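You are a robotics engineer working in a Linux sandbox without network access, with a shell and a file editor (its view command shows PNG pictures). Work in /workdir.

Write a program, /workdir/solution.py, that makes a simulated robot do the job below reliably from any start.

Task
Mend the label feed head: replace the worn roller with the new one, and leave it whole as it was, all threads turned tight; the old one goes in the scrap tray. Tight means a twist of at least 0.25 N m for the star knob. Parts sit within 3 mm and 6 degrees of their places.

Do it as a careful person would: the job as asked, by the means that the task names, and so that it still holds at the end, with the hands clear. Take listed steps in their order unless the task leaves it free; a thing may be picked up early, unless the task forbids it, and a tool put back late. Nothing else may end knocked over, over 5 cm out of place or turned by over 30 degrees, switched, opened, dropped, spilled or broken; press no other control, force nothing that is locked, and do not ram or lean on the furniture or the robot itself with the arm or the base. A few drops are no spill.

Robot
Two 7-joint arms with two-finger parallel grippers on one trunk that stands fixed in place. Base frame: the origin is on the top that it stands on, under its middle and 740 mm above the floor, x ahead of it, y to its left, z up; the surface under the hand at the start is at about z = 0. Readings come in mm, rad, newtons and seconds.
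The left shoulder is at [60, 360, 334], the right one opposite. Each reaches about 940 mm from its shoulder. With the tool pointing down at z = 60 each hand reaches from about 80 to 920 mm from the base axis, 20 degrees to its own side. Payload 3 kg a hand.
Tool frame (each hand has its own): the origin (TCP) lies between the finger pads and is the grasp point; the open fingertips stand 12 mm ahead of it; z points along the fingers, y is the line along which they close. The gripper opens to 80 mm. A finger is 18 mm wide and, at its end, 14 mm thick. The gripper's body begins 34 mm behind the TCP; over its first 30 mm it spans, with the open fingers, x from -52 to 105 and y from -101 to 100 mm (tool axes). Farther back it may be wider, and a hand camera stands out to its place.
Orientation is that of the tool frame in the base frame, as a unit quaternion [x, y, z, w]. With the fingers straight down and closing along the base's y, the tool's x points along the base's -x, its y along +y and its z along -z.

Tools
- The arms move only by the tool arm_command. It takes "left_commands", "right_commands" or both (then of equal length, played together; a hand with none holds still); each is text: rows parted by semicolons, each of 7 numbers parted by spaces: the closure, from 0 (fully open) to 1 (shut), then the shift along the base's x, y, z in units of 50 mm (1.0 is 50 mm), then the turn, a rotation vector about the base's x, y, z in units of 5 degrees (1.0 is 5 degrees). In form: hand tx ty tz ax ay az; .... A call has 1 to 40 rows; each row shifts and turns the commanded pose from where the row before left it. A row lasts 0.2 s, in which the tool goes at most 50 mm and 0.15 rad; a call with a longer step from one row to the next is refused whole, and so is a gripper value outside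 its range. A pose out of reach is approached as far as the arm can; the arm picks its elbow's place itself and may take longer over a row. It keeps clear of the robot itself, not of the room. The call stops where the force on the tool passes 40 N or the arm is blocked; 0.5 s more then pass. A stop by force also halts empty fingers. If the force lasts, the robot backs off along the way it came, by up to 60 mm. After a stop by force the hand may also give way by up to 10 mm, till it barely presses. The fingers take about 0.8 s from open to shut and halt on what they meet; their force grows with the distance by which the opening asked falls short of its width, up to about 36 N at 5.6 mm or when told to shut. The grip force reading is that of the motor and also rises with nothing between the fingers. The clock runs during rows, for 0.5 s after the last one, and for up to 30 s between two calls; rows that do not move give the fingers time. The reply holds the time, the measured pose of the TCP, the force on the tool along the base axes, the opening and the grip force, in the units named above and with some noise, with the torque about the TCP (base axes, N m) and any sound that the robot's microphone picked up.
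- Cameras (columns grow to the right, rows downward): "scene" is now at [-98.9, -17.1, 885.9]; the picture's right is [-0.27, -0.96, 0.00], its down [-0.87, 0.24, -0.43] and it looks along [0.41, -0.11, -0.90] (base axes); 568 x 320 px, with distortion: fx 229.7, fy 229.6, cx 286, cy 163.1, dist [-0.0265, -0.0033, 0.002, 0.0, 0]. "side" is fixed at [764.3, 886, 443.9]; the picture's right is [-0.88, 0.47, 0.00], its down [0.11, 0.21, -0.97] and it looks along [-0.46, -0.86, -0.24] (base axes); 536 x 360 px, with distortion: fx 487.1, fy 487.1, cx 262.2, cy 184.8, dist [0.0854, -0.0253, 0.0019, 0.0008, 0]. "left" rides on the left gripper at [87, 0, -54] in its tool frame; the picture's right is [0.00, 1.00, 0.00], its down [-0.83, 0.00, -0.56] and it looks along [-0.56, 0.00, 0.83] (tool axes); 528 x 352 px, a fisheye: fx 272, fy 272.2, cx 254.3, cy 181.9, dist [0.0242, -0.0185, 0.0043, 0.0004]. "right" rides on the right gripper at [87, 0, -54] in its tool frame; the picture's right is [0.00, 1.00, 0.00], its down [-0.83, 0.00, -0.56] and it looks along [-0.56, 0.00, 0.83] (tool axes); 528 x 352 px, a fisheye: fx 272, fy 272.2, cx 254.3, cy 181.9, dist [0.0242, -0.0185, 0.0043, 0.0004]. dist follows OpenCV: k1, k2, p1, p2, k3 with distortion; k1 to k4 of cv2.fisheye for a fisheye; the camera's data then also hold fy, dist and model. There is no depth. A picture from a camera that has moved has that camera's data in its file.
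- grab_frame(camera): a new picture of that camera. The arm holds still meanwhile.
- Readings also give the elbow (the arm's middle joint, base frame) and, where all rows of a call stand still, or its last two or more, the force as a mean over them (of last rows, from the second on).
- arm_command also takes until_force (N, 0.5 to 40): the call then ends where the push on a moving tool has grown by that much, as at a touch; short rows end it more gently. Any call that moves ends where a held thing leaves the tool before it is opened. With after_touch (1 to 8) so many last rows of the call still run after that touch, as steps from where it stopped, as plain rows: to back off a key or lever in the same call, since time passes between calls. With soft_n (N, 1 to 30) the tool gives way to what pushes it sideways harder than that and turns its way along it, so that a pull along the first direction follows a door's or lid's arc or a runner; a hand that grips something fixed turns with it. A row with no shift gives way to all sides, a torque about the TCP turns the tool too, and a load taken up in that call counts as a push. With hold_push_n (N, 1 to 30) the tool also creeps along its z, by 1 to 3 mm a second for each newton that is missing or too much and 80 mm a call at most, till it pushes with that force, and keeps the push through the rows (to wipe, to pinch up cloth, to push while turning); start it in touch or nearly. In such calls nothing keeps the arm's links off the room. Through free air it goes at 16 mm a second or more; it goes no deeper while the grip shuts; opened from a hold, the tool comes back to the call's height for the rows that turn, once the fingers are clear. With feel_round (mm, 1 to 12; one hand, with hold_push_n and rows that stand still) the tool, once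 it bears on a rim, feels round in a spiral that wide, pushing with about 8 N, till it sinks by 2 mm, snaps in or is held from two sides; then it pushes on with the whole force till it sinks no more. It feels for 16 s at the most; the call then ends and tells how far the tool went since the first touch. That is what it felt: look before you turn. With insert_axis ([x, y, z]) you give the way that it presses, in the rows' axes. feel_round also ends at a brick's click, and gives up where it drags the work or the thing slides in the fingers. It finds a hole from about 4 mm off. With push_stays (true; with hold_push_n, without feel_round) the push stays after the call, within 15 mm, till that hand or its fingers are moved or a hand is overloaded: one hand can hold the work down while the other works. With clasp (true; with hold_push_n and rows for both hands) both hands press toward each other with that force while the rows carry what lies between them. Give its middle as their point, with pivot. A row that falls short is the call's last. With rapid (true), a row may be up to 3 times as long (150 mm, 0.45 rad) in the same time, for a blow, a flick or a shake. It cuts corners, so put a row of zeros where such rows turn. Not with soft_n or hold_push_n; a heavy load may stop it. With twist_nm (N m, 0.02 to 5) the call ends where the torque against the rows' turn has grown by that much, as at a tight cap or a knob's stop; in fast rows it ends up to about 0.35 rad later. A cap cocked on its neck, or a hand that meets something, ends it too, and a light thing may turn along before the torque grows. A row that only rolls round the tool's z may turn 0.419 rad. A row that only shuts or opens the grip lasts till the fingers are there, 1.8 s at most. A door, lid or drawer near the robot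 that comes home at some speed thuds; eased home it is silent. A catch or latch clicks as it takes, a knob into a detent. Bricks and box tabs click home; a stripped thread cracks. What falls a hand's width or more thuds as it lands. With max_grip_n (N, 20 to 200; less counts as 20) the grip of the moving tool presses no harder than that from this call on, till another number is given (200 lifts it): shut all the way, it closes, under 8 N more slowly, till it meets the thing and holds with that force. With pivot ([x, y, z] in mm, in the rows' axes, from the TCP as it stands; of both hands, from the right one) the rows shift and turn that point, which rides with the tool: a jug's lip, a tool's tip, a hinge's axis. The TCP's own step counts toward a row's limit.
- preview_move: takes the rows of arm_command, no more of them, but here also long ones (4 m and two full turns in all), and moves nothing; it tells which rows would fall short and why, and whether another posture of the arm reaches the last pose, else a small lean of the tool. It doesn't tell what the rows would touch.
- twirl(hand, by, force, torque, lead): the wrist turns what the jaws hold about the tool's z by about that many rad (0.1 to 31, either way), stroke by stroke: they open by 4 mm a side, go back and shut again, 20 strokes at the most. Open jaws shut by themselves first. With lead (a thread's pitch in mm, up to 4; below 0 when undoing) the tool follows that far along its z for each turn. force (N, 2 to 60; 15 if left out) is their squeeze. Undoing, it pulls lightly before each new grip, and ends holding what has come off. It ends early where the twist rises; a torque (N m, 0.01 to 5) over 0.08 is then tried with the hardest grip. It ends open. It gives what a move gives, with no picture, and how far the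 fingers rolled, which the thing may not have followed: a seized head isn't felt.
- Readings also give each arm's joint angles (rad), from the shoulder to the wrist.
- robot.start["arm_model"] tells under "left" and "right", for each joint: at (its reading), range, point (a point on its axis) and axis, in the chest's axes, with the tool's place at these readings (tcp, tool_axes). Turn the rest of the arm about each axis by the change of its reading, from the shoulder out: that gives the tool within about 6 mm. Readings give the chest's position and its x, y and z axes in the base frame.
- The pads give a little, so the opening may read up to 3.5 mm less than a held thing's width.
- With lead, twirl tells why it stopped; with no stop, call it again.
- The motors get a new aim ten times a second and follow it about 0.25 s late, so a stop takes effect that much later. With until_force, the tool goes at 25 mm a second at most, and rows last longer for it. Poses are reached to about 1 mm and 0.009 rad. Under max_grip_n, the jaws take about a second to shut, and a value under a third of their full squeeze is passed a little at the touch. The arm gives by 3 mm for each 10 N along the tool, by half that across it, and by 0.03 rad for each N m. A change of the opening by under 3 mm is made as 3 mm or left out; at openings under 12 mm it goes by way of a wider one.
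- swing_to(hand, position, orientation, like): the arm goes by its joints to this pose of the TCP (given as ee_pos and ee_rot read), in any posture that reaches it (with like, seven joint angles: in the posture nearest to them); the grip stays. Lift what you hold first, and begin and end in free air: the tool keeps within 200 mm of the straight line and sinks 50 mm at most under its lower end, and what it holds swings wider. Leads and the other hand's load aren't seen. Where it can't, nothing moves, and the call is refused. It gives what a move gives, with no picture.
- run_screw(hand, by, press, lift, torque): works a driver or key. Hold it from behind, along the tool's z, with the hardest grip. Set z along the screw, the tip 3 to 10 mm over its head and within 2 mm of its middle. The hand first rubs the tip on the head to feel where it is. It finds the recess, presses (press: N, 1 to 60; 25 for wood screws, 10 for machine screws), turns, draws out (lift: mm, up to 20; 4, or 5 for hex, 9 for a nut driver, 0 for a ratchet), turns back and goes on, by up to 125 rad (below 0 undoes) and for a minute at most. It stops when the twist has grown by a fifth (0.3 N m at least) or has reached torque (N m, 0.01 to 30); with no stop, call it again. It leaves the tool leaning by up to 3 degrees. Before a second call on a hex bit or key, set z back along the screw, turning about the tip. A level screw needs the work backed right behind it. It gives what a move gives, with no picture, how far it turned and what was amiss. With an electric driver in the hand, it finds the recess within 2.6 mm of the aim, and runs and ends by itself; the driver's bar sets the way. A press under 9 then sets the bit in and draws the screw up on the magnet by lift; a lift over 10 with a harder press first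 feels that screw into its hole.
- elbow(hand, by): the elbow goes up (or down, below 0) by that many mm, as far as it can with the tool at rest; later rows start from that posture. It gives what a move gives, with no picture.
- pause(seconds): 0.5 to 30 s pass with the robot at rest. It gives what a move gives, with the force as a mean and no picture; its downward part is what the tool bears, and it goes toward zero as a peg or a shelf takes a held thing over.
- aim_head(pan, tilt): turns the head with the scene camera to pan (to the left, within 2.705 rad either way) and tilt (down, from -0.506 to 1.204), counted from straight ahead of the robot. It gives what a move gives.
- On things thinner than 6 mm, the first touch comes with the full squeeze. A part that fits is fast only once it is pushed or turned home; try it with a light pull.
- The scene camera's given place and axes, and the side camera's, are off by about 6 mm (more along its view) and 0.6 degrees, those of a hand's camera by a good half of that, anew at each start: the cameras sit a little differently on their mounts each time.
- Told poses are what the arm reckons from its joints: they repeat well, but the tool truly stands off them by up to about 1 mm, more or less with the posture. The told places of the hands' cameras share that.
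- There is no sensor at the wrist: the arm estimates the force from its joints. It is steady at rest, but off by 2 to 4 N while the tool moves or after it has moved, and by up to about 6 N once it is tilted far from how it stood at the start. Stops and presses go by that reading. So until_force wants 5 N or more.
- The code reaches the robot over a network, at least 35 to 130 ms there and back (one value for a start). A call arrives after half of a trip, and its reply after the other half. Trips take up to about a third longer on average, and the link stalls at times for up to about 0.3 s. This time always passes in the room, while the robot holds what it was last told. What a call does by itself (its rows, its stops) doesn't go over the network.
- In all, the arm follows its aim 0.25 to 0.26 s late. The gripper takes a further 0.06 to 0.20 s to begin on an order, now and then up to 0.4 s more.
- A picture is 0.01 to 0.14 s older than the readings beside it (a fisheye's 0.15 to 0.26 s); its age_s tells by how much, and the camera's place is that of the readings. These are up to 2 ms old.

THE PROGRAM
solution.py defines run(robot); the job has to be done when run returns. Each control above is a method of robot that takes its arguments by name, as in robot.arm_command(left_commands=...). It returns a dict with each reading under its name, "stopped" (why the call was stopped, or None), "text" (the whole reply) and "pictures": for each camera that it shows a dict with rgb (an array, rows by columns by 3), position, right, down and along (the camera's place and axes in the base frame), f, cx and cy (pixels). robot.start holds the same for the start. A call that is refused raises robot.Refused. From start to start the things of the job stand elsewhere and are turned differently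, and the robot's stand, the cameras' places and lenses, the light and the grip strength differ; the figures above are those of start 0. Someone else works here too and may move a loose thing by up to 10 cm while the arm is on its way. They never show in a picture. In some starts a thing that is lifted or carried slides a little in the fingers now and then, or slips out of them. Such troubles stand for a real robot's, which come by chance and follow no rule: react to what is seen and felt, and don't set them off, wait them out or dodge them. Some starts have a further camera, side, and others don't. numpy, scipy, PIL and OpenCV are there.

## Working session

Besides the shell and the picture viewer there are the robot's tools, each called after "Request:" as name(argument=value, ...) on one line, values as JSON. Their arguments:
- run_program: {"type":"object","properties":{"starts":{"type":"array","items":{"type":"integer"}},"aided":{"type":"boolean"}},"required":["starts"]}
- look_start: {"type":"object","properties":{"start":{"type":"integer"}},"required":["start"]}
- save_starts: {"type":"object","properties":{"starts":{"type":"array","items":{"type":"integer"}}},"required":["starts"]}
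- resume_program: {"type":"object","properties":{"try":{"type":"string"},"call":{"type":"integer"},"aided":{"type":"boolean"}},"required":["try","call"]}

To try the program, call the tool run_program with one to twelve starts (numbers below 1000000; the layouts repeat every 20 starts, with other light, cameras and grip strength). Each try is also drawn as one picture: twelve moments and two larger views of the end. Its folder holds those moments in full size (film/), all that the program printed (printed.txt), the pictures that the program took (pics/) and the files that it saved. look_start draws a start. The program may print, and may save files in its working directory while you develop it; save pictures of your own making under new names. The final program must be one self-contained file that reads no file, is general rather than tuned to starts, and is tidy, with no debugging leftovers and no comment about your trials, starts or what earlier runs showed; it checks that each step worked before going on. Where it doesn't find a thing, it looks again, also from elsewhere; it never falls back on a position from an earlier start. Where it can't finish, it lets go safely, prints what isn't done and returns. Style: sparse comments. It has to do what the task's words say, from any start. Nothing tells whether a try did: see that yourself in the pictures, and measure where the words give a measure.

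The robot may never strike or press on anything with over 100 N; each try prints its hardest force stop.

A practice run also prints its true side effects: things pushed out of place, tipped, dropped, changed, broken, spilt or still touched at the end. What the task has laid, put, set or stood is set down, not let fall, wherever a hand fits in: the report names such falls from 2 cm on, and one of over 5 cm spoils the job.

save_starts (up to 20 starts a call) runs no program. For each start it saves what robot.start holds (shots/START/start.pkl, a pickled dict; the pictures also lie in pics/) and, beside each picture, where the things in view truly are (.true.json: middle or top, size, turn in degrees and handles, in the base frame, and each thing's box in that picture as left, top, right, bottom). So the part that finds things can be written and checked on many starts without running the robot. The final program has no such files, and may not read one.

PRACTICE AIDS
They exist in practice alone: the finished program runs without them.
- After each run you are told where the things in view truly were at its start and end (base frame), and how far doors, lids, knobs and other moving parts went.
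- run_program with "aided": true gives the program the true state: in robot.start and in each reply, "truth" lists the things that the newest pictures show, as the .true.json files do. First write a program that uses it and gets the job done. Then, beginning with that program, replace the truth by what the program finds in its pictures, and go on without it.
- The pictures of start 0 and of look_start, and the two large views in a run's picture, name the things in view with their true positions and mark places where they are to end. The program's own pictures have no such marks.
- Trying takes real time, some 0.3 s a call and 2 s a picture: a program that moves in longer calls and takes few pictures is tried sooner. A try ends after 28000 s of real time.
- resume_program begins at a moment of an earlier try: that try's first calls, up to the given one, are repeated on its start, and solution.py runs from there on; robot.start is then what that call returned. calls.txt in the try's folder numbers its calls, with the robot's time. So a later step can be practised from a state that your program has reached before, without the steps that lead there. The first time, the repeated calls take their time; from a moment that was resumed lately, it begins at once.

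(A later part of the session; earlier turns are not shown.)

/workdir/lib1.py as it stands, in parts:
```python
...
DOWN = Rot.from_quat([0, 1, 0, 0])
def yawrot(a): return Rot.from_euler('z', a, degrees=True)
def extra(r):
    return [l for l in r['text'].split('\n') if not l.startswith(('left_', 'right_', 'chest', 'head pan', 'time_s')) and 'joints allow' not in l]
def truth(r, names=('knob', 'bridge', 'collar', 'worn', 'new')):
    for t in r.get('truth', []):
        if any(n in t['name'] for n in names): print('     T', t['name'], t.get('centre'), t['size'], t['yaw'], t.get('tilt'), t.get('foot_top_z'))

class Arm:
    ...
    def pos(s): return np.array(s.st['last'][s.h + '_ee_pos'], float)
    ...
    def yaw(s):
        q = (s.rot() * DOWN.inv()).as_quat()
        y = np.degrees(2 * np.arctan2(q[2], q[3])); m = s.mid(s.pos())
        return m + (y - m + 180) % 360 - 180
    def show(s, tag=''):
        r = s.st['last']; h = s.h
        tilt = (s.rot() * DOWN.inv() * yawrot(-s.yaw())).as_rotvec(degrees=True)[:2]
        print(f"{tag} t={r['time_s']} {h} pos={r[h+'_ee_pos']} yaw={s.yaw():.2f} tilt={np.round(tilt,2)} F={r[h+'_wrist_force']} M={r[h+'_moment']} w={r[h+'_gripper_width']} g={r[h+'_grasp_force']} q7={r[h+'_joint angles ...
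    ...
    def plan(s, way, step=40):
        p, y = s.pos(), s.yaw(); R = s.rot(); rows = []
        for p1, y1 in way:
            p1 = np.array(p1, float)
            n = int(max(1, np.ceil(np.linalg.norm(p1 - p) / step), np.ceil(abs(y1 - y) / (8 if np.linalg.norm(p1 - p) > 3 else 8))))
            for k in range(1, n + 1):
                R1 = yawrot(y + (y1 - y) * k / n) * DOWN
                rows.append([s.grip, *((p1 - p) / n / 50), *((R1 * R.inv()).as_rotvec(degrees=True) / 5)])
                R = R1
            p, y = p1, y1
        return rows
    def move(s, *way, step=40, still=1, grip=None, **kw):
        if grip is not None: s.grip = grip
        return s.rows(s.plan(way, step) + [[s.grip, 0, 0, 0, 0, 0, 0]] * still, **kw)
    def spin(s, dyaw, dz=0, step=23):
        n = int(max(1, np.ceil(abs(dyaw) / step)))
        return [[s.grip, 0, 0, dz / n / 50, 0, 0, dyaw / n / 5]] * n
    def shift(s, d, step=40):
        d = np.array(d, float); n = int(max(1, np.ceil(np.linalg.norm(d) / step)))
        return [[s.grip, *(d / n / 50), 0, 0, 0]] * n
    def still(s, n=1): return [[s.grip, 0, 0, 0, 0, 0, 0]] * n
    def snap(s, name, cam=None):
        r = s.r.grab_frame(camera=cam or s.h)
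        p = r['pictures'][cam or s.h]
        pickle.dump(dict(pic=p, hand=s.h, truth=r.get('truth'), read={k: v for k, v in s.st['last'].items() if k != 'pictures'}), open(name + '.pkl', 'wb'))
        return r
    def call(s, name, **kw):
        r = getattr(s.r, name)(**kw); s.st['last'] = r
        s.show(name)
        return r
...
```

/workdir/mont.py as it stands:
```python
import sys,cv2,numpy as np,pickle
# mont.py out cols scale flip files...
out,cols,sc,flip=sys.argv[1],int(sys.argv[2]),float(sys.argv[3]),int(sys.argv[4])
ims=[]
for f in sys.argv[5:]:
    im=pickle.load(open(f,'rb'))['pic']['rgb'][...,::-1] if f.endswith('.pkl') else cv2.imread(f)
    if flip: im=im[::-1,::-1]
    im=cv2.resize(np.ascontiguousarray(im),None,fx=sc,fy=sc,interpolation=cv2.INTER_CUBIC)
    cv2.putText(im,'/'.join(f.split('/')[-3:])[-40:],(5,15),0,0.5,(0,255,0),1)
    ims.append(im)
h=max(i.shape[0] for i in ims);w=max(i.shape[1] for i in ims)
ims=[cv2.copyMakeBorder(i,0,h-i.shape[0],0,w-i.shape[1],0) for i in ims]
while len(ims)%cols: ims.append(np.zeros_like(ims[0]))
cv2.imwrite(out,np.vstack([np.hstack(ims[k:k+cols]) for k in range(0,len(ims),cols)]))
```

Request:
resume_program(try="004_start0", call=82, aided=true)

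```text
start 0: the program crashed; ended at 337 s after 2 calls; force stops 0; side effects: star knob is still touched; picture: runs/007_start0/film.png
truly, at the start (base frame, mm): drive roller middle [255.0, -80.0, 63.0], turned -90.0 degrees; new roller middle [256.0, 91.0, 28.0], turned 152.0 degrees; blue bridge middle [255.0, -100.0, 102.0], turned -90.0 degrees; star knob middle [255.0, -22.0, 117.0], turned -90.0 degrees; star knob middle [255.0, -178.0, 117.0], turned -90.0 degrees; worn roller middle [255.0, -117.0, 57.0], turned -90.0 degrees; scrap tray top [300.0, -370.0, 4.0], turned -90.0 degrees; leaflet middle [558.0, -56.0, 133.0], turned -99.0 degrees; scrap tray middle [300.0, -370.0, 19.0], turned -90.0 degrees; parts rest middle [370.0, 170.0, 8.0], turned -90.0 degrees
truly, at the end (base frame, mm): drive roller middle [255.0, -80.0, 63.0], turned -90.0 degrees; new roller middle [256.0, 91.0, 28.0], turned 152.0 degrees; brass collar middle [255.0, -117.0, 91.0], turned -90.0 degrees; blue bridge middle [255.0, -100.0, 102.0], turned -90.0 degrees; star knob middle [380.0, -11.0, 12.0], turned -90.0 degrees; star knob middle [254.0, -178.0, 128.0], turned -89.0 degrees; worn roller middle [255.0, -117.0, 57.0], turned -90.0 degrees; scrap tray top [300.0, -370.0, 4.0], turned -90.0 degrees; scrap tray middle [300.0, -370.0, 19.0], turned -90.0 degrees; leaflet middle [558.0, -56.0, 133.0], turned -99.0 degrees; parts rest middle [370.0, 170.0, 8.0], turned -90.0 degrees
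Traceback (most recent call last):
  File "solution.py", line 93, in run
    R.move(([330, -640, 380], 0))
    ~~~~~~^^^^^^^^^^^^^^^^^^^^^^^
  File "solution.py", line 50, in move
    return s.rows(s.plan(way, step) + [[s.grip, 0, 0, 0, 0, 0, 0]] * still, **kw)
           ~~~~~~^^^^^^^^^^^^^^^^^^^^^^^^^^^^^^^^^^^^^^^^^^^^^^^^^^^^^^^^^^^^^^^^
  File "solution.py", line 34, in rows
    s.st['last'] = s.r.arm_command(**{s.h + '_commands': s.text(rows[k:k + 40])}, **kw)
                   ~~~~~~~~~~~~~~~^^^^^^^^^^^^^^^^^^^^^^^^^^^^^^^^^^^^^^^^^^^^^^^^^^^^^
Refused: row 1 steps farther than a row can; nothing moved
```

```bash
cd /workdir; cat runs/007_start0/printed.txt | sed -e 's/ M=.* w=/ w=/' -e 's/ q7=[-0-9.]*//' -e 's/(left hand).*//' -e 's/ left pos=/ /' | cut -c1-150
```

```text
Traceback (most recent call last):
  File "solution.py", line 93, in run
    R.move(([330, -640, 380], 0))
    ~~~~~~^^^^^^^^^^^^^^^^^^^^^^^
  File "solution.py", line 50, in move
    return s.rows(s.plan(way, step) + [[s.grip, 0, 0, 0, 0, 0, 0]] * still, **kw)
           ~~~~~~^^^^^^^^^^^^^^^^^^^^^^^^^^^^^^^^^^^^^^^^^^^^^^^^^^^^^^^^^^^^^^^^
  File "solution.py", line 34, in rows
    s.st['last'] = s.r.arm_command(**{s.h + '_commands': s.text(rows[k:k + 40])}, **kw)
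                   ~~~~~~~~~~~~~~~^^^^^^^^^^^^^^^^^^^^^^^^^^^^^^^^^^^^^^^^^^^^^^^^^^^^^
Refused: row 1 steps farther than a row can; nothing moved
```

```bash
cd /workdir; python3 - <<'EOF'
old=open('lib1.py').read()
new=old.replace("""            n = int(max(1, np.ceil(np.linalg.norm(p1 - p) / step), np.ceil(abs(y1 - y) / (8 if np.linalg.norm(p1 - p) > 3 else 8))))
            for k in range(1, n + 1):
                R1 = yawrot(y + (y1 - y) * k / n) * DOWN
""","""            lean = (yawrot(-y) * R * DOWN.inv()).as_rotvec(degrees=True)
            n = int(max(1, np.ceil(np.linalg.norm(p1 - p) / step), np.ceil(np.hypot(y1 - y, np.linalg.norm(lean)) / 8)))
            for k in range(1, n + 1):
                R1 = yawrot(y + (y1 - y) * k / n) * Rot.from_rotvec(lean * (1 - k / n), degrees=True) * DOWN
""")
open('lib1.py','w').write(new)
s=open('solution.py').read()
open('solution.py','w').write(new+s[len(old):])
EOF
```

```text
(no output)
```

Request:
resume_program(try="004_start0", call=82, aided=true)

```text
start 0: the program ran to its end; ended at 587 s after 193 calls; force stops 0; side effects: none; picture: runs/008_start0/film.png
truly, at the start (base frame, mm): drive roller middle [255.0, -80.0, 63.0], turned -90.0 degrees; new roller middle [256.0, 91.0, 28.0], turned 152.0 degrees; blue bridge middle [255.0, -100.0, 102.0], turned -90.0 degrees; star knob middle [255.0, -22.0, 117.0], turned -90.0 degrees; star knob middle [255.0, -178.0, 117.0], turned -90.0 degrees; worn roller middle [255.0, -117.0, 57.0], turned -90.0 degrees; scrap tray top [300.0, -370.0, 4.0], turned -90.0 degrees; leaflet middle [558.0, -56.0, 133.0], turned -99.0 degrees; scrap tray middle [300.0, -370.0, 19.0], turned -90.0 degrees; parts rest middle [370.0, 170.0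, 8.0], turned -90.0 degrees
truly, at the end (base frame, mm): drive roller middle [255.0, -80.0, 63.0], turned -90.0 degrees; new roller middle [255.0, -116.0, 57.0], turned 152.0 degrees; blue bridge middle [255.0, -100.0, 102.0], turned -90.0 degrees; star knob middle [380.0, -11.0, 12.0], turned -90.0 degrees; star knob middle [400.0, 330.0, 12.0], turned -180.0 degrees; worn roller middle [300.0, -344.0, 32.0], turned -90.0 degrees; scrap tray top [300.0, -370.0, 4.0], turned -90.0 degrees; leaflet middle [558.0, -56.0, 133.0], turned -99.0 degrees; scrap tray middle [300.0, -370.0, 19.0], turned -90.0 degrees; parts rest middle [370.0, 170.0, 8.0], turned -90.0 degrees
the tool got"]
     T blue bridge [255.0, -100.0, 102.0] [196.0, 32.0, 8.0] -90.0 0 [98.0, 106.0]
dx 1.2 t=558.9 left pos=[255.2, -98.5, 132.7] yaw=-89.84 tilt=[0.08 0.24] F=[-1.4, 0.6, -1.6] M=[-0.2, -0.26, 0.31] w=31.6 g=36.2 q7=-0.187 []
     T blue bridge [255.0, -99.0, 125.0] [196.0, 32.0, 8.0] -90.0 0 [121.0, 130.0]
down t=562.4 left pos=[254.8, -99.5, 109.2] yaw=-89.84 tilt=[-0.    0.16] F=[-0.4, 2.2, 1.2] M=[-0.33, -0.1, 0.24] w=31.6 g=36.3 q7=-0.129 ["stopped in row 15 (left hand): the force on the tool changed by as much as was asked; the commanded pose now lies on the row's line, as far along as the tool got"]
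     T blue bridge [255.0, -100.0, 102.0] [196.0, 32.0, 8.0] -90.0 0 [98.0, 106.0]
dx 0.6 t=566.8 left pos=[254.9, -99.4, 133.3] yaw=-90.32 tilt=[0.08 0.24] F=[-0.4, 0.4, -0.9] M=[-0.23, -0.01, 0.12] w=31.6 g=35.5 q7=-0.194 []
     T blue bridge [255.0, -100.0, 126.0] [196.0, 32.0, 8.0] -90.0 0 [122.0, 130.0]
down t=570.3 left pos=[255.1, -99.8, 109.3] yaw=-90.32 tilt=[0.   0.16] F=[-0.7, -0.1, 0.7] M=[-0.27, 0.03, 0.13] w=31.6 g=35.7 q7=-0.138 ["stopped in row 15 (left hand): the force on the tool changed by as much as was asked; the commanded pose now lies on the row's line, as far along as the tool got"]
     T blue bridge [255.0, -100.0, 102.0] [196.0, 32.0, 8.0] -90.0 0 [98.0, 106.0]
dx 0 t=574.7 left pos=[255.2, -100.1, 133.2] yaw=-89.03 tilt=[ 0.   -0.16] F=[-0.6, 0.2, -0.5] M=[-0.09, -0.05, 0.04] w=31.6 g=35.6 q7=-0.166 []
     T blue bridge [255.0, -101.0, 126.0] [196.0, 32.0, 8.0] -89.0 0 [122.0, 130.0]
down t=576.3 left pos=[254.7, -100.5, 128.6] yaw=-88.87 tilt=[ 0.   -0.16] F=[-0.3, 0.2, 1.3] M=[-0.06, 0.05, 0.18] w=31.6 g=35.8 q7=-0.154 ["stopped in row 5 (left hand): the force on the tool changed by as much as was asked; the commanded pose now lies on the row's line, as far along as the tool got"]
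     T blue bridge [254.0, -101.0, 121.0] [196.0, 32.0, 8.0] -89.0 0 [117.0, 126.0]
down t=583.5 left pos=[254.8, -100.2, 109.1] yaw=-90.00 tilt=[-0.08  0.24] F=[-0.5, 1.6, 3.5] M=[0.13, -0.02, 0.28] w=31.6 g=36.7 q7=-0.136 ["stopped in row 15 (left hand): the force on the tool changed by as much as was asked; the commanded pose now lies on the row's line, as far along as the tool got"]
grip t=585.0 left pos=[254.8, -100.2, 109.1] yaw=-90.00 tilt=[-0.08  0.24] F=[-0.2, 0.2, -0.1] M=[-0.09, 0.03, 0.26] w=55.6 g=0.1 q7=-0.136 []
     T blue bridge [255.0, -100.0, 102.0] [196.0, 32.0, 8.0] -90.0 0 [98.0, 106.0]
real 355.2039270401001
```

```bash
cd /workdir; cat runs/008_start0/printed.txt | sed -e 's/ M=.* w=/ w=/' -e 's/ q7=[-0-9.]*//' -e 's/(left hand).*//' -e 's/ left pos=/ /' -e 's/\] \[[0-9., ]*\] /] /' | cut -c1-150
```

```text
down t=351.8 [400.2, 330.1, 22.7] yaw=-59.90 tilt=[-0.16 -0.04] F=[-0.7, 1.6, 0.9] w=31.4 g=36.0 ["stopped in row 4 
grip t=353.3 [400.2, 330.1, 22.7] yaw=-59.90 tilt=[-0.16 -0.04] F=[-0.7, 1.4, 0.7] w=56.3 g=0.0 []
     T star knob [380.0, -11.0, 12.0] -90.0 0 [0.0, 23.0]
     T star knob [400.0, 330.0, 12.0] -180.0 0 [0.0, 23.0]
grip t=364.8 [255.0, -100.2, 109.2] yaw=-89.92 tilt=[0.08 0.24] F=[-1.0, 1.3, 1.9] w=31.6 g=36.0 []
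     T blue bridge [255.0, -100.0, 102.0] -90.0 0 [98.0, 106.0]
     T blue bridge [254.0, -100.0, 127.0] -90.0 0 [123.0, 131.0]
down t=376.2 [369.7, 169.7, 27.3] yaw=-90.00 tilt=[0.08 0.08] F=[0.7, 0.7, -0.4] w=31.6 g=35.9 ["stopped in row 5 
grip t=377.8 [369.6, 169.7, 27.2] yaw=-90.00 tilt=[0.08 0.08] F=[0.0, 1.0, 0.6] w=55.6 g=0.0 []
     T blue bridge [370.0, 170.0, 20.0] -90.0 0 [16.0, 24.0]
grip t=388.5 [255.1, -116.8, 98.7] yaw=-64.93 tilt=[0.22 0.13] F=[2.4, 3.1, 0.4] w=21.6 g=36.5 []
     T brass collar [255.0, -117.0, 91.0] -88.0 0 [85.0, 97.0]
     T brass collar [254.0, -117.0, 117.0] -88.0 0 [111.0, 123.0]
down t=401.1 [499.7, 300.3, 13.6] yaw=-64.68 tilt=[ 0.04 -0.16] F=[-0.1, 1.4, 0.4] w=21.6 g=35.9 ["stopped in row 6 
grip t=402.7 [499.7, 300.3, 13.5] yaw=-64.68 tilt=[ 0.04 -0.16] F=[0.0, 1.3, 0.2] w=55.6 g=0.0 []
     T brass collar [500.0, 300.0, 6.0] -87.0 0 [0.0, 12.0]
grip t=414.4 [255.5, -117.6, 76.8] yaw=-65.00 tilt=[0.03 0.25] F=[-1.0, 0.9, 0.3] w=39.6 g=36.2 []
     T worn roller [255.0, -117.0, 57.0] -90.0 0 [29.0, 85.0]
 t=418.4 [255.3, -117.3, 165.2] yaw=-65.00 tilt=[0.03 0.25] F=[-0.8, 1.1, -0.8] w=39.6 g=35.7 []
     T worn roller [254.0, -116.0, 146.0] -90.0 0 [118.0, 174.0]
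down t=427.4 [301.1, -345.1, 51.8] yaw=-65.00 tilt=[-0.1   0.06] F=[0.1, 1.2, 0.3] w=39.6 g=35.4 ["stopped in row 7 
grip t=429.1 [300.6, -344.9, 51.7] yaw=-65.00 tilt=[-0.1   0.06] F=[0.1, 1.1, 0.3] w=63.6 g=0.0 []
     T worn roller [300.0, -344.0, 32.0] -90.0 0 [4.0, 60.0]
grip t=451.3 [256.0, 91.4, 47.6] yaw=-65.00 tilt=[-0.06 -0.1 ] F=[0.3, 1.4, 0.6] w=39.3 g=35.5 []
     T new roller [256.0, 91.0, 28.0] 152.0 0 [0.0, 56.0]
     T new roller [255.0, -117.0, 156.0] 152.0 0 [128.0, 184.0]
dx 3 t=458.4 [258.1, -116.9, 157.4] yaw=-65.00 tilt=[-0.03 -0.25] F=[-1.2, 1.0, -0.3] w=39.3 g=36.1 []
down t=460.1 [258.6, -116.9, 152.3] yaw=-65.00 tilt=[ 0.13 -0.22] F=[-0.9, 1.3, 0.8] w=39.3 g=35.7 ["stopped in row 6 
     T new roller [258.0, -117.0, 133.0] 152.0 0 [105.0, 161.0]
dx 2 t=463.7 [256.8, -116.3, 157.3] yaw=-65.00 tilt=[0.18 0.29] F=[-0.1, 1.1, -0.3] w=39.3 g=36.0 []
down t=465.5 [256.2, -116.8, 150.6] yaw=-65.00 tilt=[0.18 0.29] F=[-0.2, 0.7, -0.6] w=39.3 g=35.4 ["stopped in row 6 
     T new roller [256.0, -117.0, 131.0] 152.0 1 [103.0, 159.0]
dx 1.2 t=469.1 [255.9, -117.8, 156.9] yaw=-65.00 tilt=[0.18 0.29] F=[0.6, 0.8, -0.9] w=39.3 g=35.9 []
down t=470.8 [256.4, -117.5, 151.5] yaw=-65.00 tilt=[0.18 0.29] F=[-0.1, 1.3, 0.2] w=39.3 g=36.0 ["stopped in row 6 
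     T new roller [256.0, -118.0, 132.0] 152.0 1 [104.0, 160.0]
dx 0.6 t=474.3 [255.8, -117.6, 157.2] yaw=-65.00 tilt=[-0.03 -0.25] F=[0.9, 1.0, -0.2] w=39.3 g=35.5 []
down t=476.7 [255.2, -117.0, 141.6] yaw=-65.00 tilt=[ 0.04 -0.16] F=[0.4, 1.2, 1.1] w=39.3 g=36.1 []
     T new roller [255.0, -117.0, 122.0] 152.0 0 [94.0, 150.0]
dx 0 t=480.6 [254.8, -117.6, 156.7] yaw=-65.00 tilt=[0.18 0.29] F=[0.7, 2.0, -0.1] w=39.3 g=35.8 []
down t=483.0 [255.2, -116.9, 141.5] yaw=-64.84 tilt=[-0.06 -0.1 ] F=[1.5, 5.1, 1.3] w=39.3 g=36.6 []
     T new roller [255.0, -117.0, 122.0] 152.0 0 [94.0, 150.0]
down t=492.0 [255.3, -116.3, 76.5] yaw=-65.00 tilt=[0.28 0.23] F=[0.3, 1.4, 1.6] w=39.3 g=36.0 ["stopped in row 23 
     T new roller [255.0, -117.0, 57.0] 152.0 1 [29.0, 85.0]
grip t=493.7 [255.3, -116.3, 76.5] yaw=-65.00 tilt=[0.28 0.23] F=[0.2, 1.0, 0.7] w=64.4 g=0.1 []
     T new roller [255.0, -116.0, 57.0] 152.0 0 [29.0, 85.0]
grip t=504.6 [500.3, 300.4, 14.1] yaw=-64.93 tilt=[ 0.29 -0.18] F=[-0.7, 1.0, -0.7] w=21.6 g=35.9 []
dx 2 t=513.3 [257.1, -117.1, 121.4] yaw=-65.09 tilt=[0.03 0.25] F=[-0.2, 1.2, -0.3] w=21.6 g=35.5 []
down t=514.6 [257.2, -117.1, 118.7] yaw=-65.09 tilt=[0.03 0.25] F=[-0.5, 1.4, 0.7] w=21.6 g=36.5 ["stopped in row 3 
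     T brass collar [257.0, -117.0, 111.0] -88.0 1 [105.0, 117.0]
dx 1.2 t=518.3 [256.7, -116.9, 122.2] yaw=-64.84 tilt=[0. 0.] F=[-0.1, -0.1, -1.1] w=21.6 g=36.4 []
down t=520.2 [256.0, -116.5, 109.6] yaw=-64.84 tilt=[0. 0.] F=[0.2, 0.7, -0.3] w=21.6 g=36.5 []
     T brass collar [255.0, -117.0, 102.0] -87.0 1 [96.0, 108.0]
dx 0.6 t=524.2 [256.0, -116.1, 122.4] yaw=-64.84 tilt=[0. 0.] F=[0.2, 0.6, -0.3] w=21.6 g=36.0 []
down t=526.1 [255.6, -116.8, 110.0] yaw=-64.84 tilt=[0. 0.] F=[0.3, 0.2, 0.2] w=21.6 g=36.4 []
     T brass collar [255.0, -117.0, 102.0] -87.0 1 [96.0, 108.0]
down t=532.4 [255.0, -116.6, 98.9] yaw=-64.84 tilt=[0. 0.] F=[0.1, 1.0, 0.8] w=21.6 g=35.8 ["stopped in row 10 
grip t=534.0 [255.1, -116.6, 98.9] yaw=-64.84 tilt=[0. 0.] F=[0.0, 1.2, 0.5] w=55.6 g=0.1 []
     T brass collar [255.0, -117.0, 91.0] -87.0 0 [85.0, 97.0]
grip t=543.2 [370.2, 170.2, 27.4] yaw=-89.92 tilt=[0. 0.] F=[0.3, 1.4, 0.2] w=31.6 g=36.0 []
dx 2 t=550.9 [255.0, -99.0, 133.5] yaw=-90.16 tilt=[ 0.16 -0.  ] F=[-0.7, 0.8, -0.7] w=31.6 g=35.9 []
     T blue bridge [255.0, -99.0, 126.0] -90.0 0 [122.0, 131.0]
down t=554.5 [254.8, -99.3, 109.1] yaw=-90.08 tilt=[-0.   -0.16] F=[-0.9, 0.8, 1.1] w=31.6 g=35.9 ["stopped in row 15 
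     T blue bridge [255.0, -100.0, 102.0] -90.0 0 [98.0, 106.0]
dx 1.2 t=558.9 [255.2, -98.5, 132.7] yaw=-89.84 tilt=[0.08 0.24] F=[-1.4, 0.6, -1.6] w=31.6 g=36.2 []
     T blue bridge [255.0, -99.0, 125.0] -90.0 0 [121.0, 130.0]
down t=562.4 [254.8, -99.5, 109.2] yaw=-89.84 tilt=[-0.    0.16] F=[-0.4, 2.2, 1.2] w=31.6 g=36.3 ["stopped in row 15 
     T blue bridge [255.0, -100.0, 102.0] -90.0 0 [98.0, 106.0]
dx 0.6 t=566.8 [254.9, -99.4, 133.3] yaw=-90.32 tilt=[0.08 0.24] F=[-0.4, 0.4, -0.9] w=31.6 g=35.5 []
     T blue bridge [255.0, -100.0, 126.0] -90.0 0 [122.0, 130.0]
down t=570.3 [255.1, -99.8, 109.3] yaw=-90.32 tilt=[0.   0.16] F=[-0.7, -0.1, 0.7] w=31.6 g=35.7 ["stopped in row 15 
     T blue bridge [255.0, -100.0, 102.0] -90.0 0 [98.0, 106.0]
dx 0 t=574.7 [255.2, -100.1, 133.2] yaw=-89.03 tilt=[ 0.   -0.16] F=[-0.6, 0.2, -0.5] w=31.6 g=35.6 []
     T blue bridge [255.0, -101.0, 126.0] -89.0 0 [122.0, 130.0]
down t=576.3 [254.7, -100.5, 128.6] yaw=-88.87 tilt=[ 0.   -0.16] F=[-0.3, 0.2, 1.3] w=31.6 g=35.8 ["stopped in row 5 
     T blue bridge [254.0, -101.0, 121.0] -89.0 0 [117.0, 126.0]
down t=583.5 [254.8, -100.2, 109.1] yaw=-90.00 tilt=[-0.08  0.24] F=[-0.5, 1.6, 3.5] w=31.6 g=36.7 ["stopped in row 15 
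grip t=585.0 [254.8, -100.2, 109.1] yaw=-90.00 tilt=[-0.08  0.24] F=[-0.2, 0.2, -0.1] w=55.6 g=0.1 []
     T blue bridge [255.0, -100.0, 102.0] -90.0 0 [98.0, 106.0]
real 355.2039270401001
```

```bash
cd /workdir; D=runs/008_start0; python3 mont.py tmp/c.png 4 0.92 1 $D/h_{k_bench,bridge_on,b1,b2,b5,c0,c1,c3,c4,c5,w0,w2,w3,bare0,bare1,n0,n2,n3,n4_0,n6}.pkl; tail -1 $D/calls.txt
```

```text
275 586.5 s grab_frame
```

View /workdir/tmp/c.png

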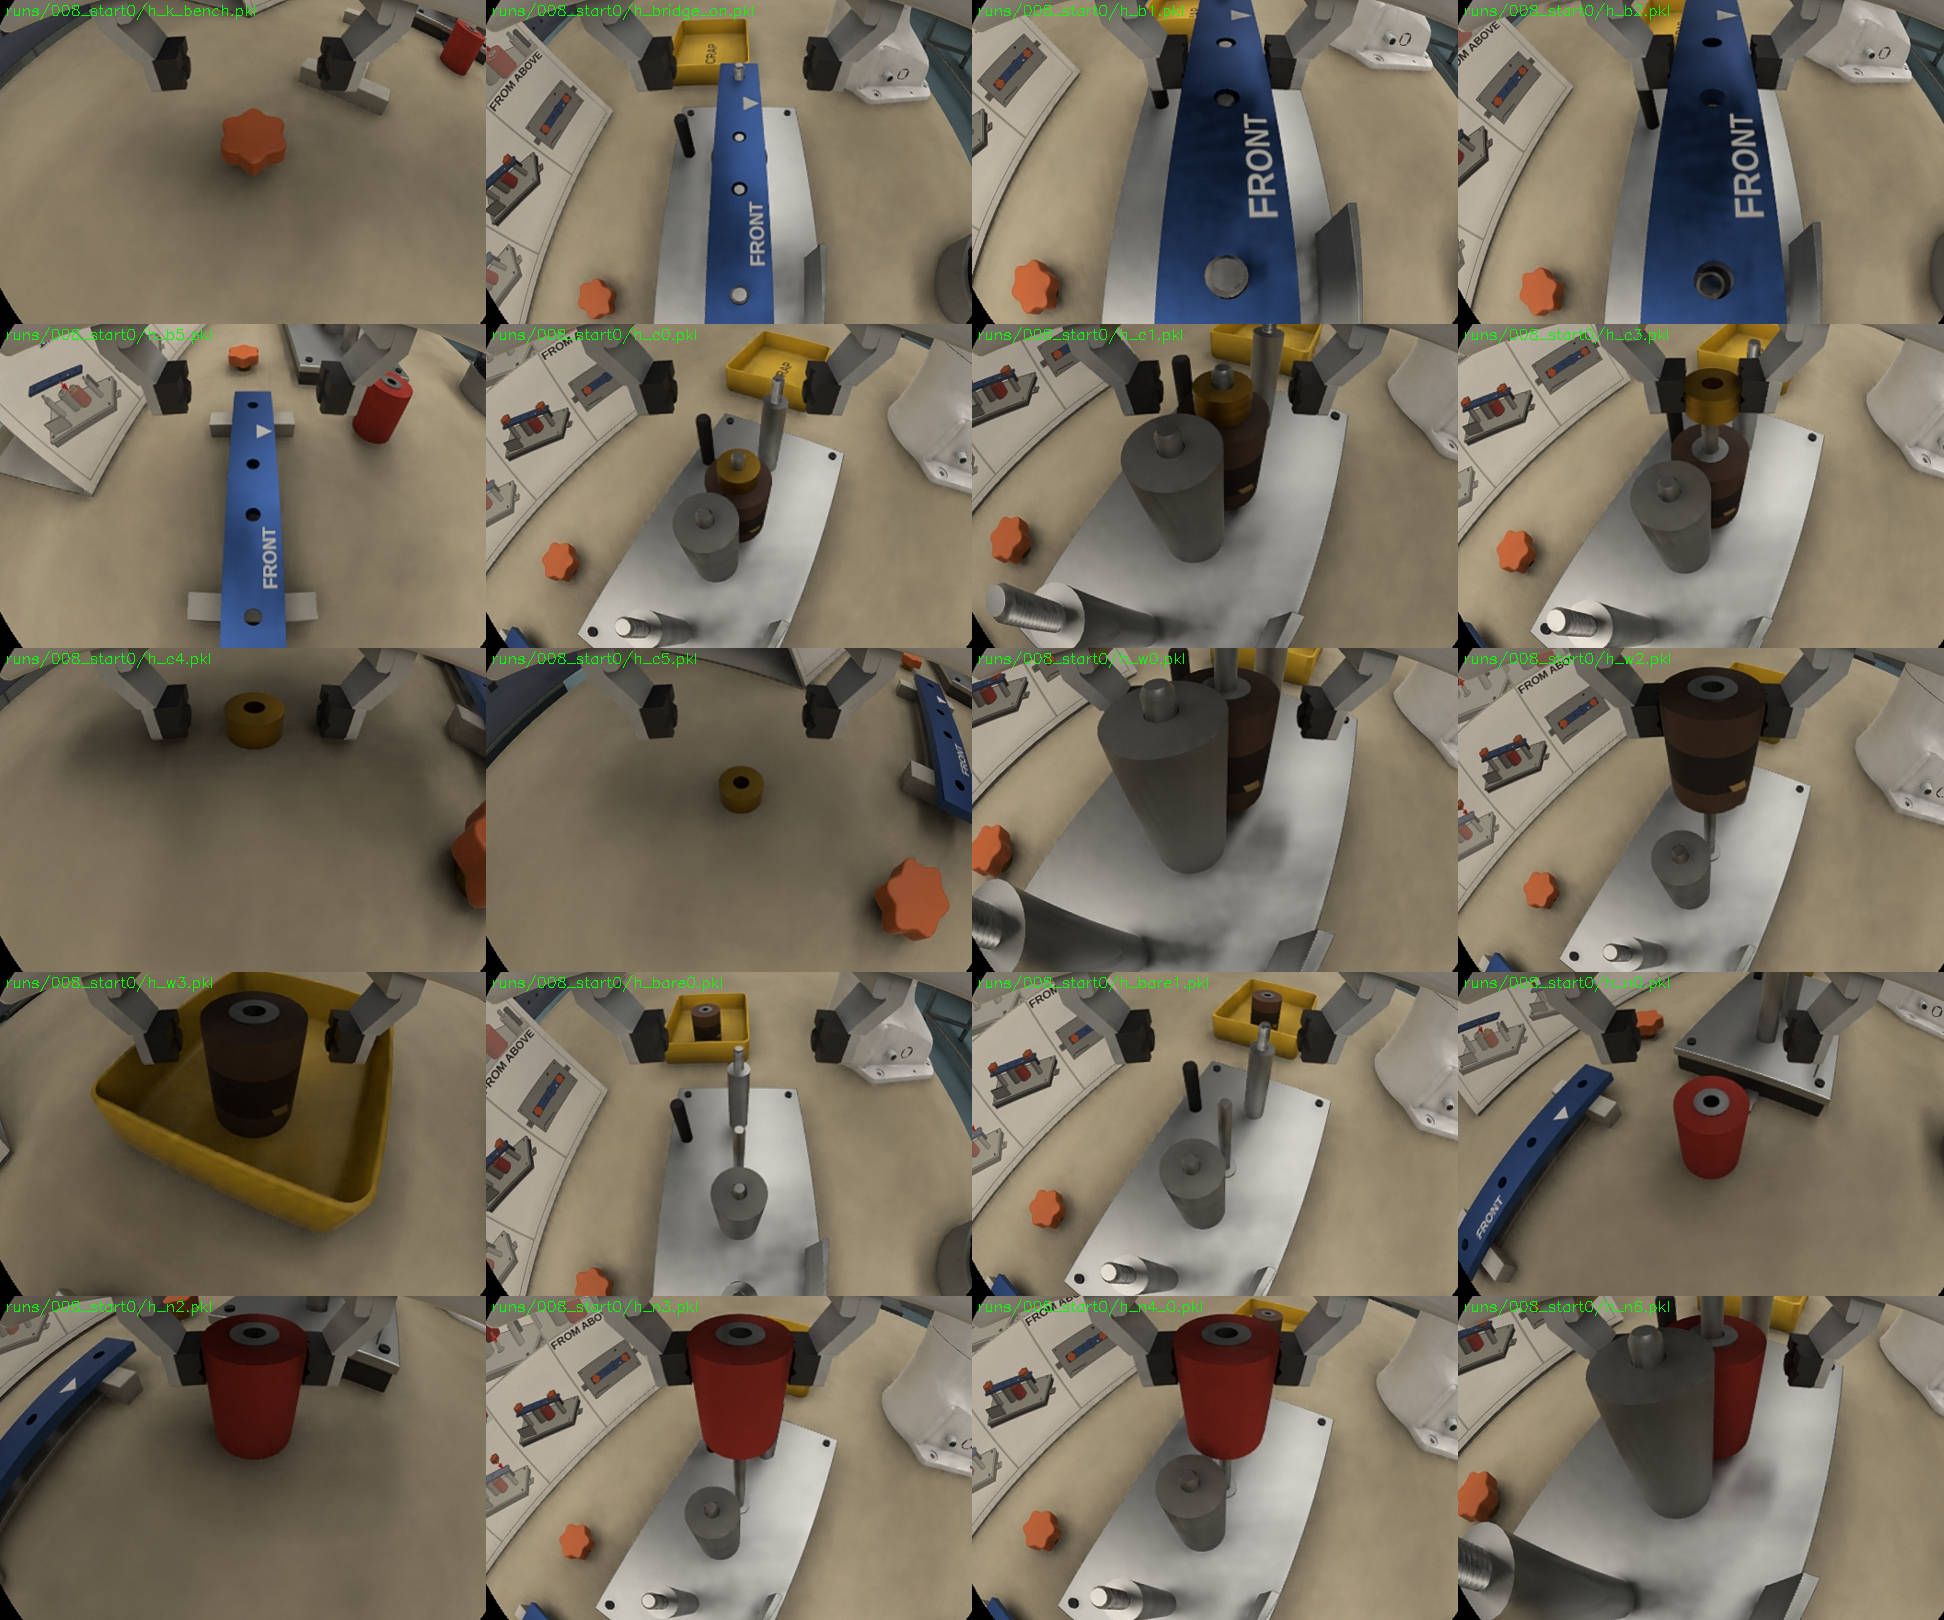

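```bash
cd /workdir; cat lib1.py > solution.py; cat >> solution.py <<'EOF'

def run(robot):
    t0 = time.time()
    st = {'last': robot.start}
    st['last'] = robot.pause(seconds=0.5)
    L, R = Arm(robot, 'left', st), Arm(robot, 'right', st)
    L.grip = 0.3
    def obs(n, names=('knob',)):
        truth(L.snap('h_' + n), names)
    def go(p, yaw, **kw):
        L.move((p, yaw), **kw); L.move((p, yaw), still=2)
    def down(dz, f=6, step=3):
        L.rows(L.shift([0, 0, -dz], step) + L.still(), until_force=f); L.show('down')
    def grip(g):
        L.grip = g; L.rows(L.still(3)); L.show('grip')
    def up(z, step=40):
        L.rows(L.shift([0, 0, z - L.pos()[2]], step) + L.still(2))
    def stroke(first, **kw):
        rows = []
        if not first:
            L.grip = 0.4; rows += L.still(1) + L.spin(240, step=23.9)
            L.grip = 1; rows += L.still(2)
        L.rows(rows + L.spin(-240, -1.25 * 240 / 360, step=23.9) + L.still(2), **kw); L.show('stroke')
    go([400, 330, 175], -60); go([400, 330, 20], -60); grip(1); up(175)
    go([255, -178, 175], 30); obs('k0')
    for dx in (3, 1.8, 0):
        go([255 + dx, -178, 141], 30); L.show('dx %s' % dx); down(12, 8, 2); obs('k1_%s' % dx)
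        if dx: up(142, 5)
    L.rows(L.shift([0, 0, -1.5]) + L.still(2)); L.show('preload')
    for i in range(12):
        stroke(i == 0, twist_nm=0.35)
        if i in (0, 1, 7): obs('k2_%d' % i)
        if st['last']['stopped']: break
    L.call('pause', seconds=1); obs('k3')
    for i in range(3):
        L.rows(L.spin(-3, step=1) + L.still(3)); L.show('more')
        if abs(st['last']['left_moment'][2]) > 0.6: break
    obs('k4')
    grip(0.3); L.call('pause', seconds=1); obs('k5'); up(175)
    go([380, -11, 175], -90); go([380, -11, 20], -90); grip(1); up(175)
    go([255, -22, 175], 30); go([255, -22, 141], 30); down(12, 8, 2); obs('j1')
    for i in range(8):
        stroke(i == 0, twist_nm=0.35)
        if st['last']['stopped']: break
    obs('j2')
    L.call('twirl', hand='left', by=12, force=30, lead=1.25, torque=0.45); obs('j3')
    print('real', time.time() - t0)
EOF
```

```text
(no output)
```

Request:
resume_program(try="008_start0", call=275, aided=true)

```text
start 0: the program ran to its end; ended at 825 s after 72 calls; force stops 0; side effects: none; picture: runs/009_start0/film.png
truly, at the start (base frame, mm): drive roller middle [255.0, -80.0, 63.0], turned -90.0 degrees; new roller middle [256.0, 91.0, 28.0], turned 152.0 degrees; blue bridge middle [255.0, -100.0, 102.0], turned -90.0 degrees; star knob middle [255.0, -22.0, 117.0], turned -90.0 degrees; star knob middle [255.0, -178.0, 117.0], turned -90.0 degrees; worn roller middle [255.0, -117.0, 57.0], turned -90.0 degrees; scrap tray top [300.0, -370.0, 4.0], turned -90.0 degrees; leaflet middle [558.0, -56.0, 133.0], turned -99.0 degrees; scrap tray middle [300.0, -370.0, 19.0], turned -90.0 degrees; parts rest middle [370.0, 170.0, 8.0], turned -90.0 degrees
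truly, at the end (base frame, mm): drive roller middle [255.0, -80.0, 63.0], turned -90.0 degrees; new roller middle [255.0, -116.0, 57.0], turned 152.0 degrees; blue bridge middle [255.0, -100.0, 102.0], turned -90.0 degrees; star knob middle [255.0, -22.0, 117.0], turned 115.0 degrees; star knob middle [255.0, -178.0, 117.0], turned 5.0 degrees; worn roller middle [300.0, -344.0, 32.0], turned -90.0 degrees; scrap tray top [300.0, -370.0, 4.0], turned -90.0 degrees; parts rest middle [370.0, 170.0, 8.0], turned -90.0 degrees; leaflet middle [558.0, -56.0, 133.0], turned -99.0 degrees; scrap tray middle [300.0, -370.0, 19.0], turned -90.0 degrees
 star knob [380.0, -11.0, 12.0] [37.0, 32.0, 23.0] -90.0 0 [0.0, 23.0]
     T star knob [255.0, -178.0, 117.0] [37.0, 32.0, 23.0] 5.0 0 [106.0, 129.0]
grip t=711.0 left pos=[380.6, -11.2, 20.5] yaw=-90.00 tilt=[0.49 0.16] F=[0.2, 0.2, -0.9] M=[-0.1, 0.1, 0.07] w=31.4 g=36.1 q7=-0.199 []
down t=721.2 left pos=[255.8, -21.9, 137.3] yaw=29.91 tilt=[-0.27 -0.31] F=[0.2, 1.7, -0.9] M=[-0.24, 0.08, -0.03] w=31.4 g=36.5 q7=1.707 ["stopped in row 4 (left hand): the force on the tool changed by as much as was asked; the commanded pose now lies on the row's line, as far along as the tool got"]
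     T star knob [255.0, -23.0, 128.0] [37.0, 32.0, 23.0] 30.0 1 [116.0, 140.0]
     T star knob [255.0, -178.0, 117.0] [37.0, 32.0, 23.0] 5.0 0 [106.0, 129.0]
stroke t=726.5 left pos=[254.8, -21.6, 136.0] yaw=-209.55 tilt=[ 0.11 -0.03] F=[0.7, 1.3, 0.1] M=[-0.13, 0.08, 0.12] w=31.4 g=35.9 q7=-1.874 []
stroke t=733.6 left pos=[255.7, -22.0, 135.5] yaw=-210.13 tilt=[-0.09 -0.33] F=[2.1, 0.1, -0.2] M=[-0.22, -0.04, 0.04] w=31.2 g=35.6 q7=-1.881 []
stroke t=741.2 left pos=[255.4, -21.9, 134.4] yaw=-210.13 tilt=[ 0.27 -0.31] F=[1.7, -0.2, 0.3] M=[-0.16, -0.14, 0.1] w=31.4 g=36.3 q7=-1.883 []
stroke t=748.3 left pos=[255.5, -22.0, 133.3] yaw=-209.91 tilt=[ 0.02 -0.36] F=[2.9, -0.2, 0.7] M=[-0.33, -0.18, 0.06] w=31.4 g=35.7 q7=-1.88 []
stroke t=755.7 left pos=[255.5, -22.0, 132.1] yaw=-210.27 tilt=[-0.09 -0.33] F=[-0.5, 1.1, 0.1] M=[-0.29, -0.01, 0.05] w=31.2 g=36.0 q7=-1.878 []
stroke t=762.6 left pos=[255.6, -22.1, 131.1] yaw=-210.13 tilt=[ 0.18 -0.64] F=[2.5, -0.4, -1.2] M=[-0.14, 0.05, 0.2] w=31.4 g=36.2 q7=-1.88 []
stroke t=769.8 left pos=[255.6, -22.1, 130.0] yaw=-210.16 tilt=[ 0.19 -0.17] F=[2.4, 0.9, -0.3] M=[-0.28, 0.05, 0.08] w=31.4 g=36.1 q7=-1.887 []
stroke t=776.8 left pos=[255.4, -21.8, 129.2] yaw=-210.16 tilt=[ 0.13 -0.39] F=[0.1, 4.1, 2.8] M=[-0.28, 0.23, 0.18] w=31.2 g=35.2 q7=-1.885 []
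     T star knob [255.0, -22.0, 119.0] [37.0, 32.0, 23.0] -90.0 0 [107.0, 130.0]
     T star knob [255.0, -178.0, 117.0] [37.0, 32.0, 23.0] 5.0 0 [106.0, 129.0]
twirl t=824.9 left pos=[254.9, -21.7, 127.7] yaw=-124.31 tilt=[ 0.88 -0.19] F=[0.0, 1.2, -0.3] M=[-0.08, 0.21, 0.01] w=48.4 g=0.1 q7=-0.682 ['fingers rolled: 8.796', 'strokes: 6', 'stopped: the twist at the wrist rose to the torque asked for']
     T star knob [255.0, -22.0, 117.0] [37.0, 32.0, 23.0] 115.0 0 [106.0, 129.0]
     T star knob [255.0, -178.0, 117.0] [37.0, 32.0, 23.0] 5.0 0 [106.0, 129.0]
real 351.51390743255615
```

```bash
cd /workdir; cat runs/009_start0/printed.txt | sed -e 's/ q7=[-0-9.]*//' -e 's/(left hand): the force.*//' -e 's/ left pos=/ /' -e 's/\] \[[0-9., ]*\] /] /' -e 's/ tilt=[^F]*/ /' | cut -c1-250 | grep -v "\[380"
```

```text
grip t=596.2 [400.0, 329.2, 20.3] yaw=-60.16 F=[0.1, 1.2, 0.7] M=[-0.26, 0.09, 0.05] w=31.4 g=35.5 []
     T star knob [254.0, -178.0, 167.0] -90.0 0 [155.0, 179.0]
dx 3 t=604.9 [258.3, -178.3, 140.9] yaw=29.55 F=[-0.1, 0.9, -0.1] M=[-0.17, 0.11, 0.12] w=31.4 g=36.3 []
down t=606.4 [258.4, -178.9, 138.0] yaw=29.55 F=[-0.2, 0.9, 0.9] M=[-0.13, 0.03, 0.28] w=31.4 g=35.5 ["stopped in row 4 
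     T star knob [257.0, -180.0, 129.0] -90.0 0 [118.0, 141.0]
dx 1.8 t=609.7 [256.4, -178.2, 140.9] yaw=30.13 F=[-0.3, 0.3, -0.3] M=[-0.1, -0.08, 0.12] w=31.4 g=35.5 []
down t=611.3 [256.5, -177.4, 133.4] yaw=30.27 F=[-0.3, 5.8, 3.1] M=[-0.03, -0.05, 0.28] w=31.4 g=36.0 ["stopped in row 5 
     T star knob [255.0, -178.0, 125.0] -90.0 0 [113.0, 136.0]
dx 0 t=614.9 [254.6, -177.3, 140.8] yaw=30.13 F=[0.0, 0.1, 0.1] M=[-0.14, 0.11, 0.24] w=31.4 g=35.3 []
down t=616.4 [255.1, -178.5, 138.0] yaw=29.66 F=[-0.1, 0.2, 1.1] M=[-0.1, 0.19, 0.14] w=31.4 g=36.0 ["stopped in row 5 
     T star knob [254.0, -179.0, 129.0] -90.0 0 [118.0, 141.0]
preload t=617.6 [255.2, -178.6, 138.0] yaw=29.66 F=[-0.2, 0.7, 3.0] M=[-0.1, 0.18, 0.13] w=31.4 g=35.6 []
stroke t=620.8 [254.6, -177.6, 135.5] yaw=-209.55 F=[-2.5, 3.6, 0.1] M=[-0.21, 0.09, 0.08] w=31.4 g=36.4 []
     T star knob [255.0, -178.0, 127.0] 30.0 0 [115.0, 138.0]
stroke t=627.8 [255.9, -178.0, 134.6] yaw=-210.27 F=[2.0, 0.0, 0.5] M=[-0.18, 0.02, 0.19] w=31.4 g=36.1 []
     T star knob [255.0, -178.0, 124.0] 149.0 0 [112.0, 135.0]
stroke t=634.8 [255.8, -177.9, 133.2] yaw=-210.27 F=[2.5, 1.4, -0.2] M=[-0.26, -0.11, 0.13] w=31.4 g=36.3 []
stroke t=641.6 [255.8, -178.0, 132.4] yaw=-210.38 F=[2.7, 0.1, -0.7] M=[-0.27, -0.08, 0.12] w=31.4 g=35.7 []
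stroke t=648.5 [255.3, -177.6, 131.2] yaw=-210.49 F=[-1.0, 4.0, -0.2] M=[-0.08, 0.06, 0.09] w=31.2 g=36.5 []
stroke t=655.5 [256.0, -178.2, 130.5] yaw=-210.38 F=[2.6, -0.2, -0.4] M=[-0.29, 0.21, 0.08] w=31.4 g=36.2 []
stroke t=662.5 [255.6, -177.8, 129.4] yaw=-210.38 F=[-1.5, 5.6, 3.6] M=[-0.09, 0.0, -0.01] w=31.4 g=35.8 []
stroke t=670.0 [256.1, -178.0, 128.2] yaw=-210.60 F=[3.1, 1.0, -0.2] M=[-0.23, 0.19, 0.1] w=31.4 g=35.6 []
     T star knob [255.0, -178.0, 119.0] 149.0 0 [107.0, 130.0]
stroke t=677.3 [255.6, -178.0, 126.8] yaw=-210.49 F=[-1.4, 4.5, 0.6] M=[-0.16, -0.09, 0.18] w=31.2 g=36.4 []
stroke t=684.6 [255.4, -177.8, 125.7] yaw=-210.49 F=[0.2, 4.5, -0.1] M=[-0.16, 0.21, -0.03] w=31.2 g=35.1 []
stroke t=690.8 [255.1, -177.7, 125.2] yaw=12.97 F=[-0.9, 3.1, 1.9] M=[-0.37, 0.24, 0.1] w=31.2 g=35.7 ['stopped in row 17 (left hand): the torque grew by the amount asked; the commanded pose is now the measured one']
pause t=692.4 [255.1, -177.7, 125.2] yaw=13.21 F=[-1.1, 4.7, 4.2] M=[-0.09, 0.02, 0.16] w=31.2 g=35.7 []
     T star knob [255.0, -178.0, 117.0] 13.0 0 [106.0, 129.0]
more t=694.2 [255.1, -177.7, 125.2] yaw=10.67 F=[-0.5, -2.6, 0.9] M=[-0.36, -0.23, 0.18] w=31.2 g=36.1 []
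more t=696.0 [255.3, -177.9, 125.1] yaw=7.80 F=[0.2, 5.5, 4.4] M=[-0.01, 0.41, 0.41] w=31.2 g=35.9 []
more t=697.7 [255.3, -177.9, 125.1] yaw=5.04 F=[-0.5, 5.7, 5.3] M=[-0.13, 0.37, 0.54] w=31.4 g=35.8 []
     T star knob [255.0, -178.0, 117.0] 6.0 0 [106.0, 129.0]
grip t=699.3 [255.3, -177.8, 125.0] yaw=4.47 F=[-0.5, 1.6, 0.9] M=[-0.19, 0.13, 0.28] w=56.3 g=0.0 []
pause t=700.9 [255.3, -177.8, 125.0] yaw=4.47 F=[-0.4, 1.6, 0.8] M=[-0.17, 0.12, 0.29] w=56.3 g=0.1 []
     T star knob [255.0, -178.0, 117.0] 5.0 0 [106.0, 129.0]
down t=721.2 [255.8, -21.9, 137.3] yaw=29.91 F=[0.2, 1.7, -0.9] M=[-0.24, 0.08, -0.03] w=31.4 g=36.5 ["stopped in row 4 
     T star knob [255.0, -23.0, 128.0] 30.0 1 [116.0, 140.0]
     T star knob [255.0, -178.0, 117.0] 5.0 0 [106.0, 129.0]
stroke t=726.5 [254.8, -21.6, 136.0] yaw=-209.55 F=[0.7, 1.3, 0.1] M=[-0.13, 0.08, 0.12] w=31.4 g=35.9 []
stroke t=733.6 [255.7, -22.0, 135.5] yaw=-210.13 F=[2.1, 0.1, -0.2] M=[-0.22, -0.04, 0.04] w=31.2 g=35.6 []
stroke t=741.2 [255.4, -21.9, 134.4] yaw=-210.13 F=[1.7, -0.2, 0.3] M=[-0.16, -0.14, 0.1] w=31.4 g=36.3 []
stroke t=748.3 [255.5, -22.0, 133.3] yaw=-209.91 F=[2.9, -0.2, 0.7] M=[-0.33, -0.18, 0.06] w=31.4 g=35.7 []
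stroke t=755.7 [255.5, -22.0, 132.1] yaw=-210.27 F=[-0.5, 1.1, 0.1] M=[-0.29, -0.01, 0.05] w=31.2 g=36.0 []
stroke t=762.6 [255.6, -22.1, 131.1] yaw=-210.13 F=[2.5, -0.4, -1.2] M=[-0.14, 0.05, 0.2] w=31.4 g=36.2 []
stroke t=769.8 [255.6, -22.1, 130.0] yaw=-210.16 F=[2.4, 0.9, -0.3] M=[-0.28, 0.05, 0.08] w=31.4 g=36.1 []
stroke t=776.8 [255.4, -21.8, 129.2] yaw=-210.16 F=[0.1, 4.1, 2.8] M=[-0.28, 0.23, 0.18] w=31.2 g=35.2 []
     T star knob [255.0, -22.0, 119.0] -90.0 0 [107.0, 130.0]
     T star knob [255.0, -178.0, 117.0] 5.0 0 [106.0, 129.0]
twirl t=824.9 [254.9, -21.7, 127.7] yaw=-124.31 F=[0.0, 1.2, -0.3] M=[-0.08, 0.21, 0.01] w=48.4 g=0.1 ['fingers rolled: 8.796', 'strokes: 6', 'stopped: the twist at the wrist rose to the torque asked for']
     T star knob [255.0, -22.0, 117.0] 115.0 0 [106.0, 129.0]
     T star knob [255.0, -178.0, 117.0] 5.0 0 [106.0, 129.0]
real 351.51390743255615
```

```bash
cd /workdir; tail -1 runs/009_start0/calls.txt; cat lib1.py > solution.py; cat >> solution.py <<'EOF'

def run(robot):
    st = {'last': robot.start}
    st['last'] = robot.pause(seconds=0.5)
    L, R = Arm(robot, 'left', st), Arm(robot, 'right', st)
    def line(tag):
        r = st['last']; print(tag, f"yaw={L.yaw():.2f} Mz={r['left_moment'][2]} F={r['left_wrist_force']} w={r['left_gripper_width']}", extra(r))
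    def kn():
        r = robot.grab_frame(camera='left'); print('   knob yaws', [(t['yaw'], t['centre'][2]) for t in r['truth'] if 'knob' in t['name']])
    L.grip = 0.3
    L.move(([255, -22, 126], L.yaw())); L.move(([255, -22, 126], -65), still=2); L.rows(L.spin(10) + L.still()); L.rows(L.spin(-10, step=3) + L.still(2)); line('free')
    for i in range(3):
        st['last'] = robot.pause(seconds=0.5); line('pause')
    L.grip = 1; L.rows(L.still(3)); line('shut')
    for i in range(22):
        L.rows(L.spin(-1.5 if i < 6 else -3) + L.still(2)); line('step')
        if i % 4 == 1: kn()
        if st['last']['stopped']: break
    kn()
    L.grip = 0.3; L.rows(L.still(3)); line('open'); kn()
EOF
```

```text
347 824.9 s grab_frame
```

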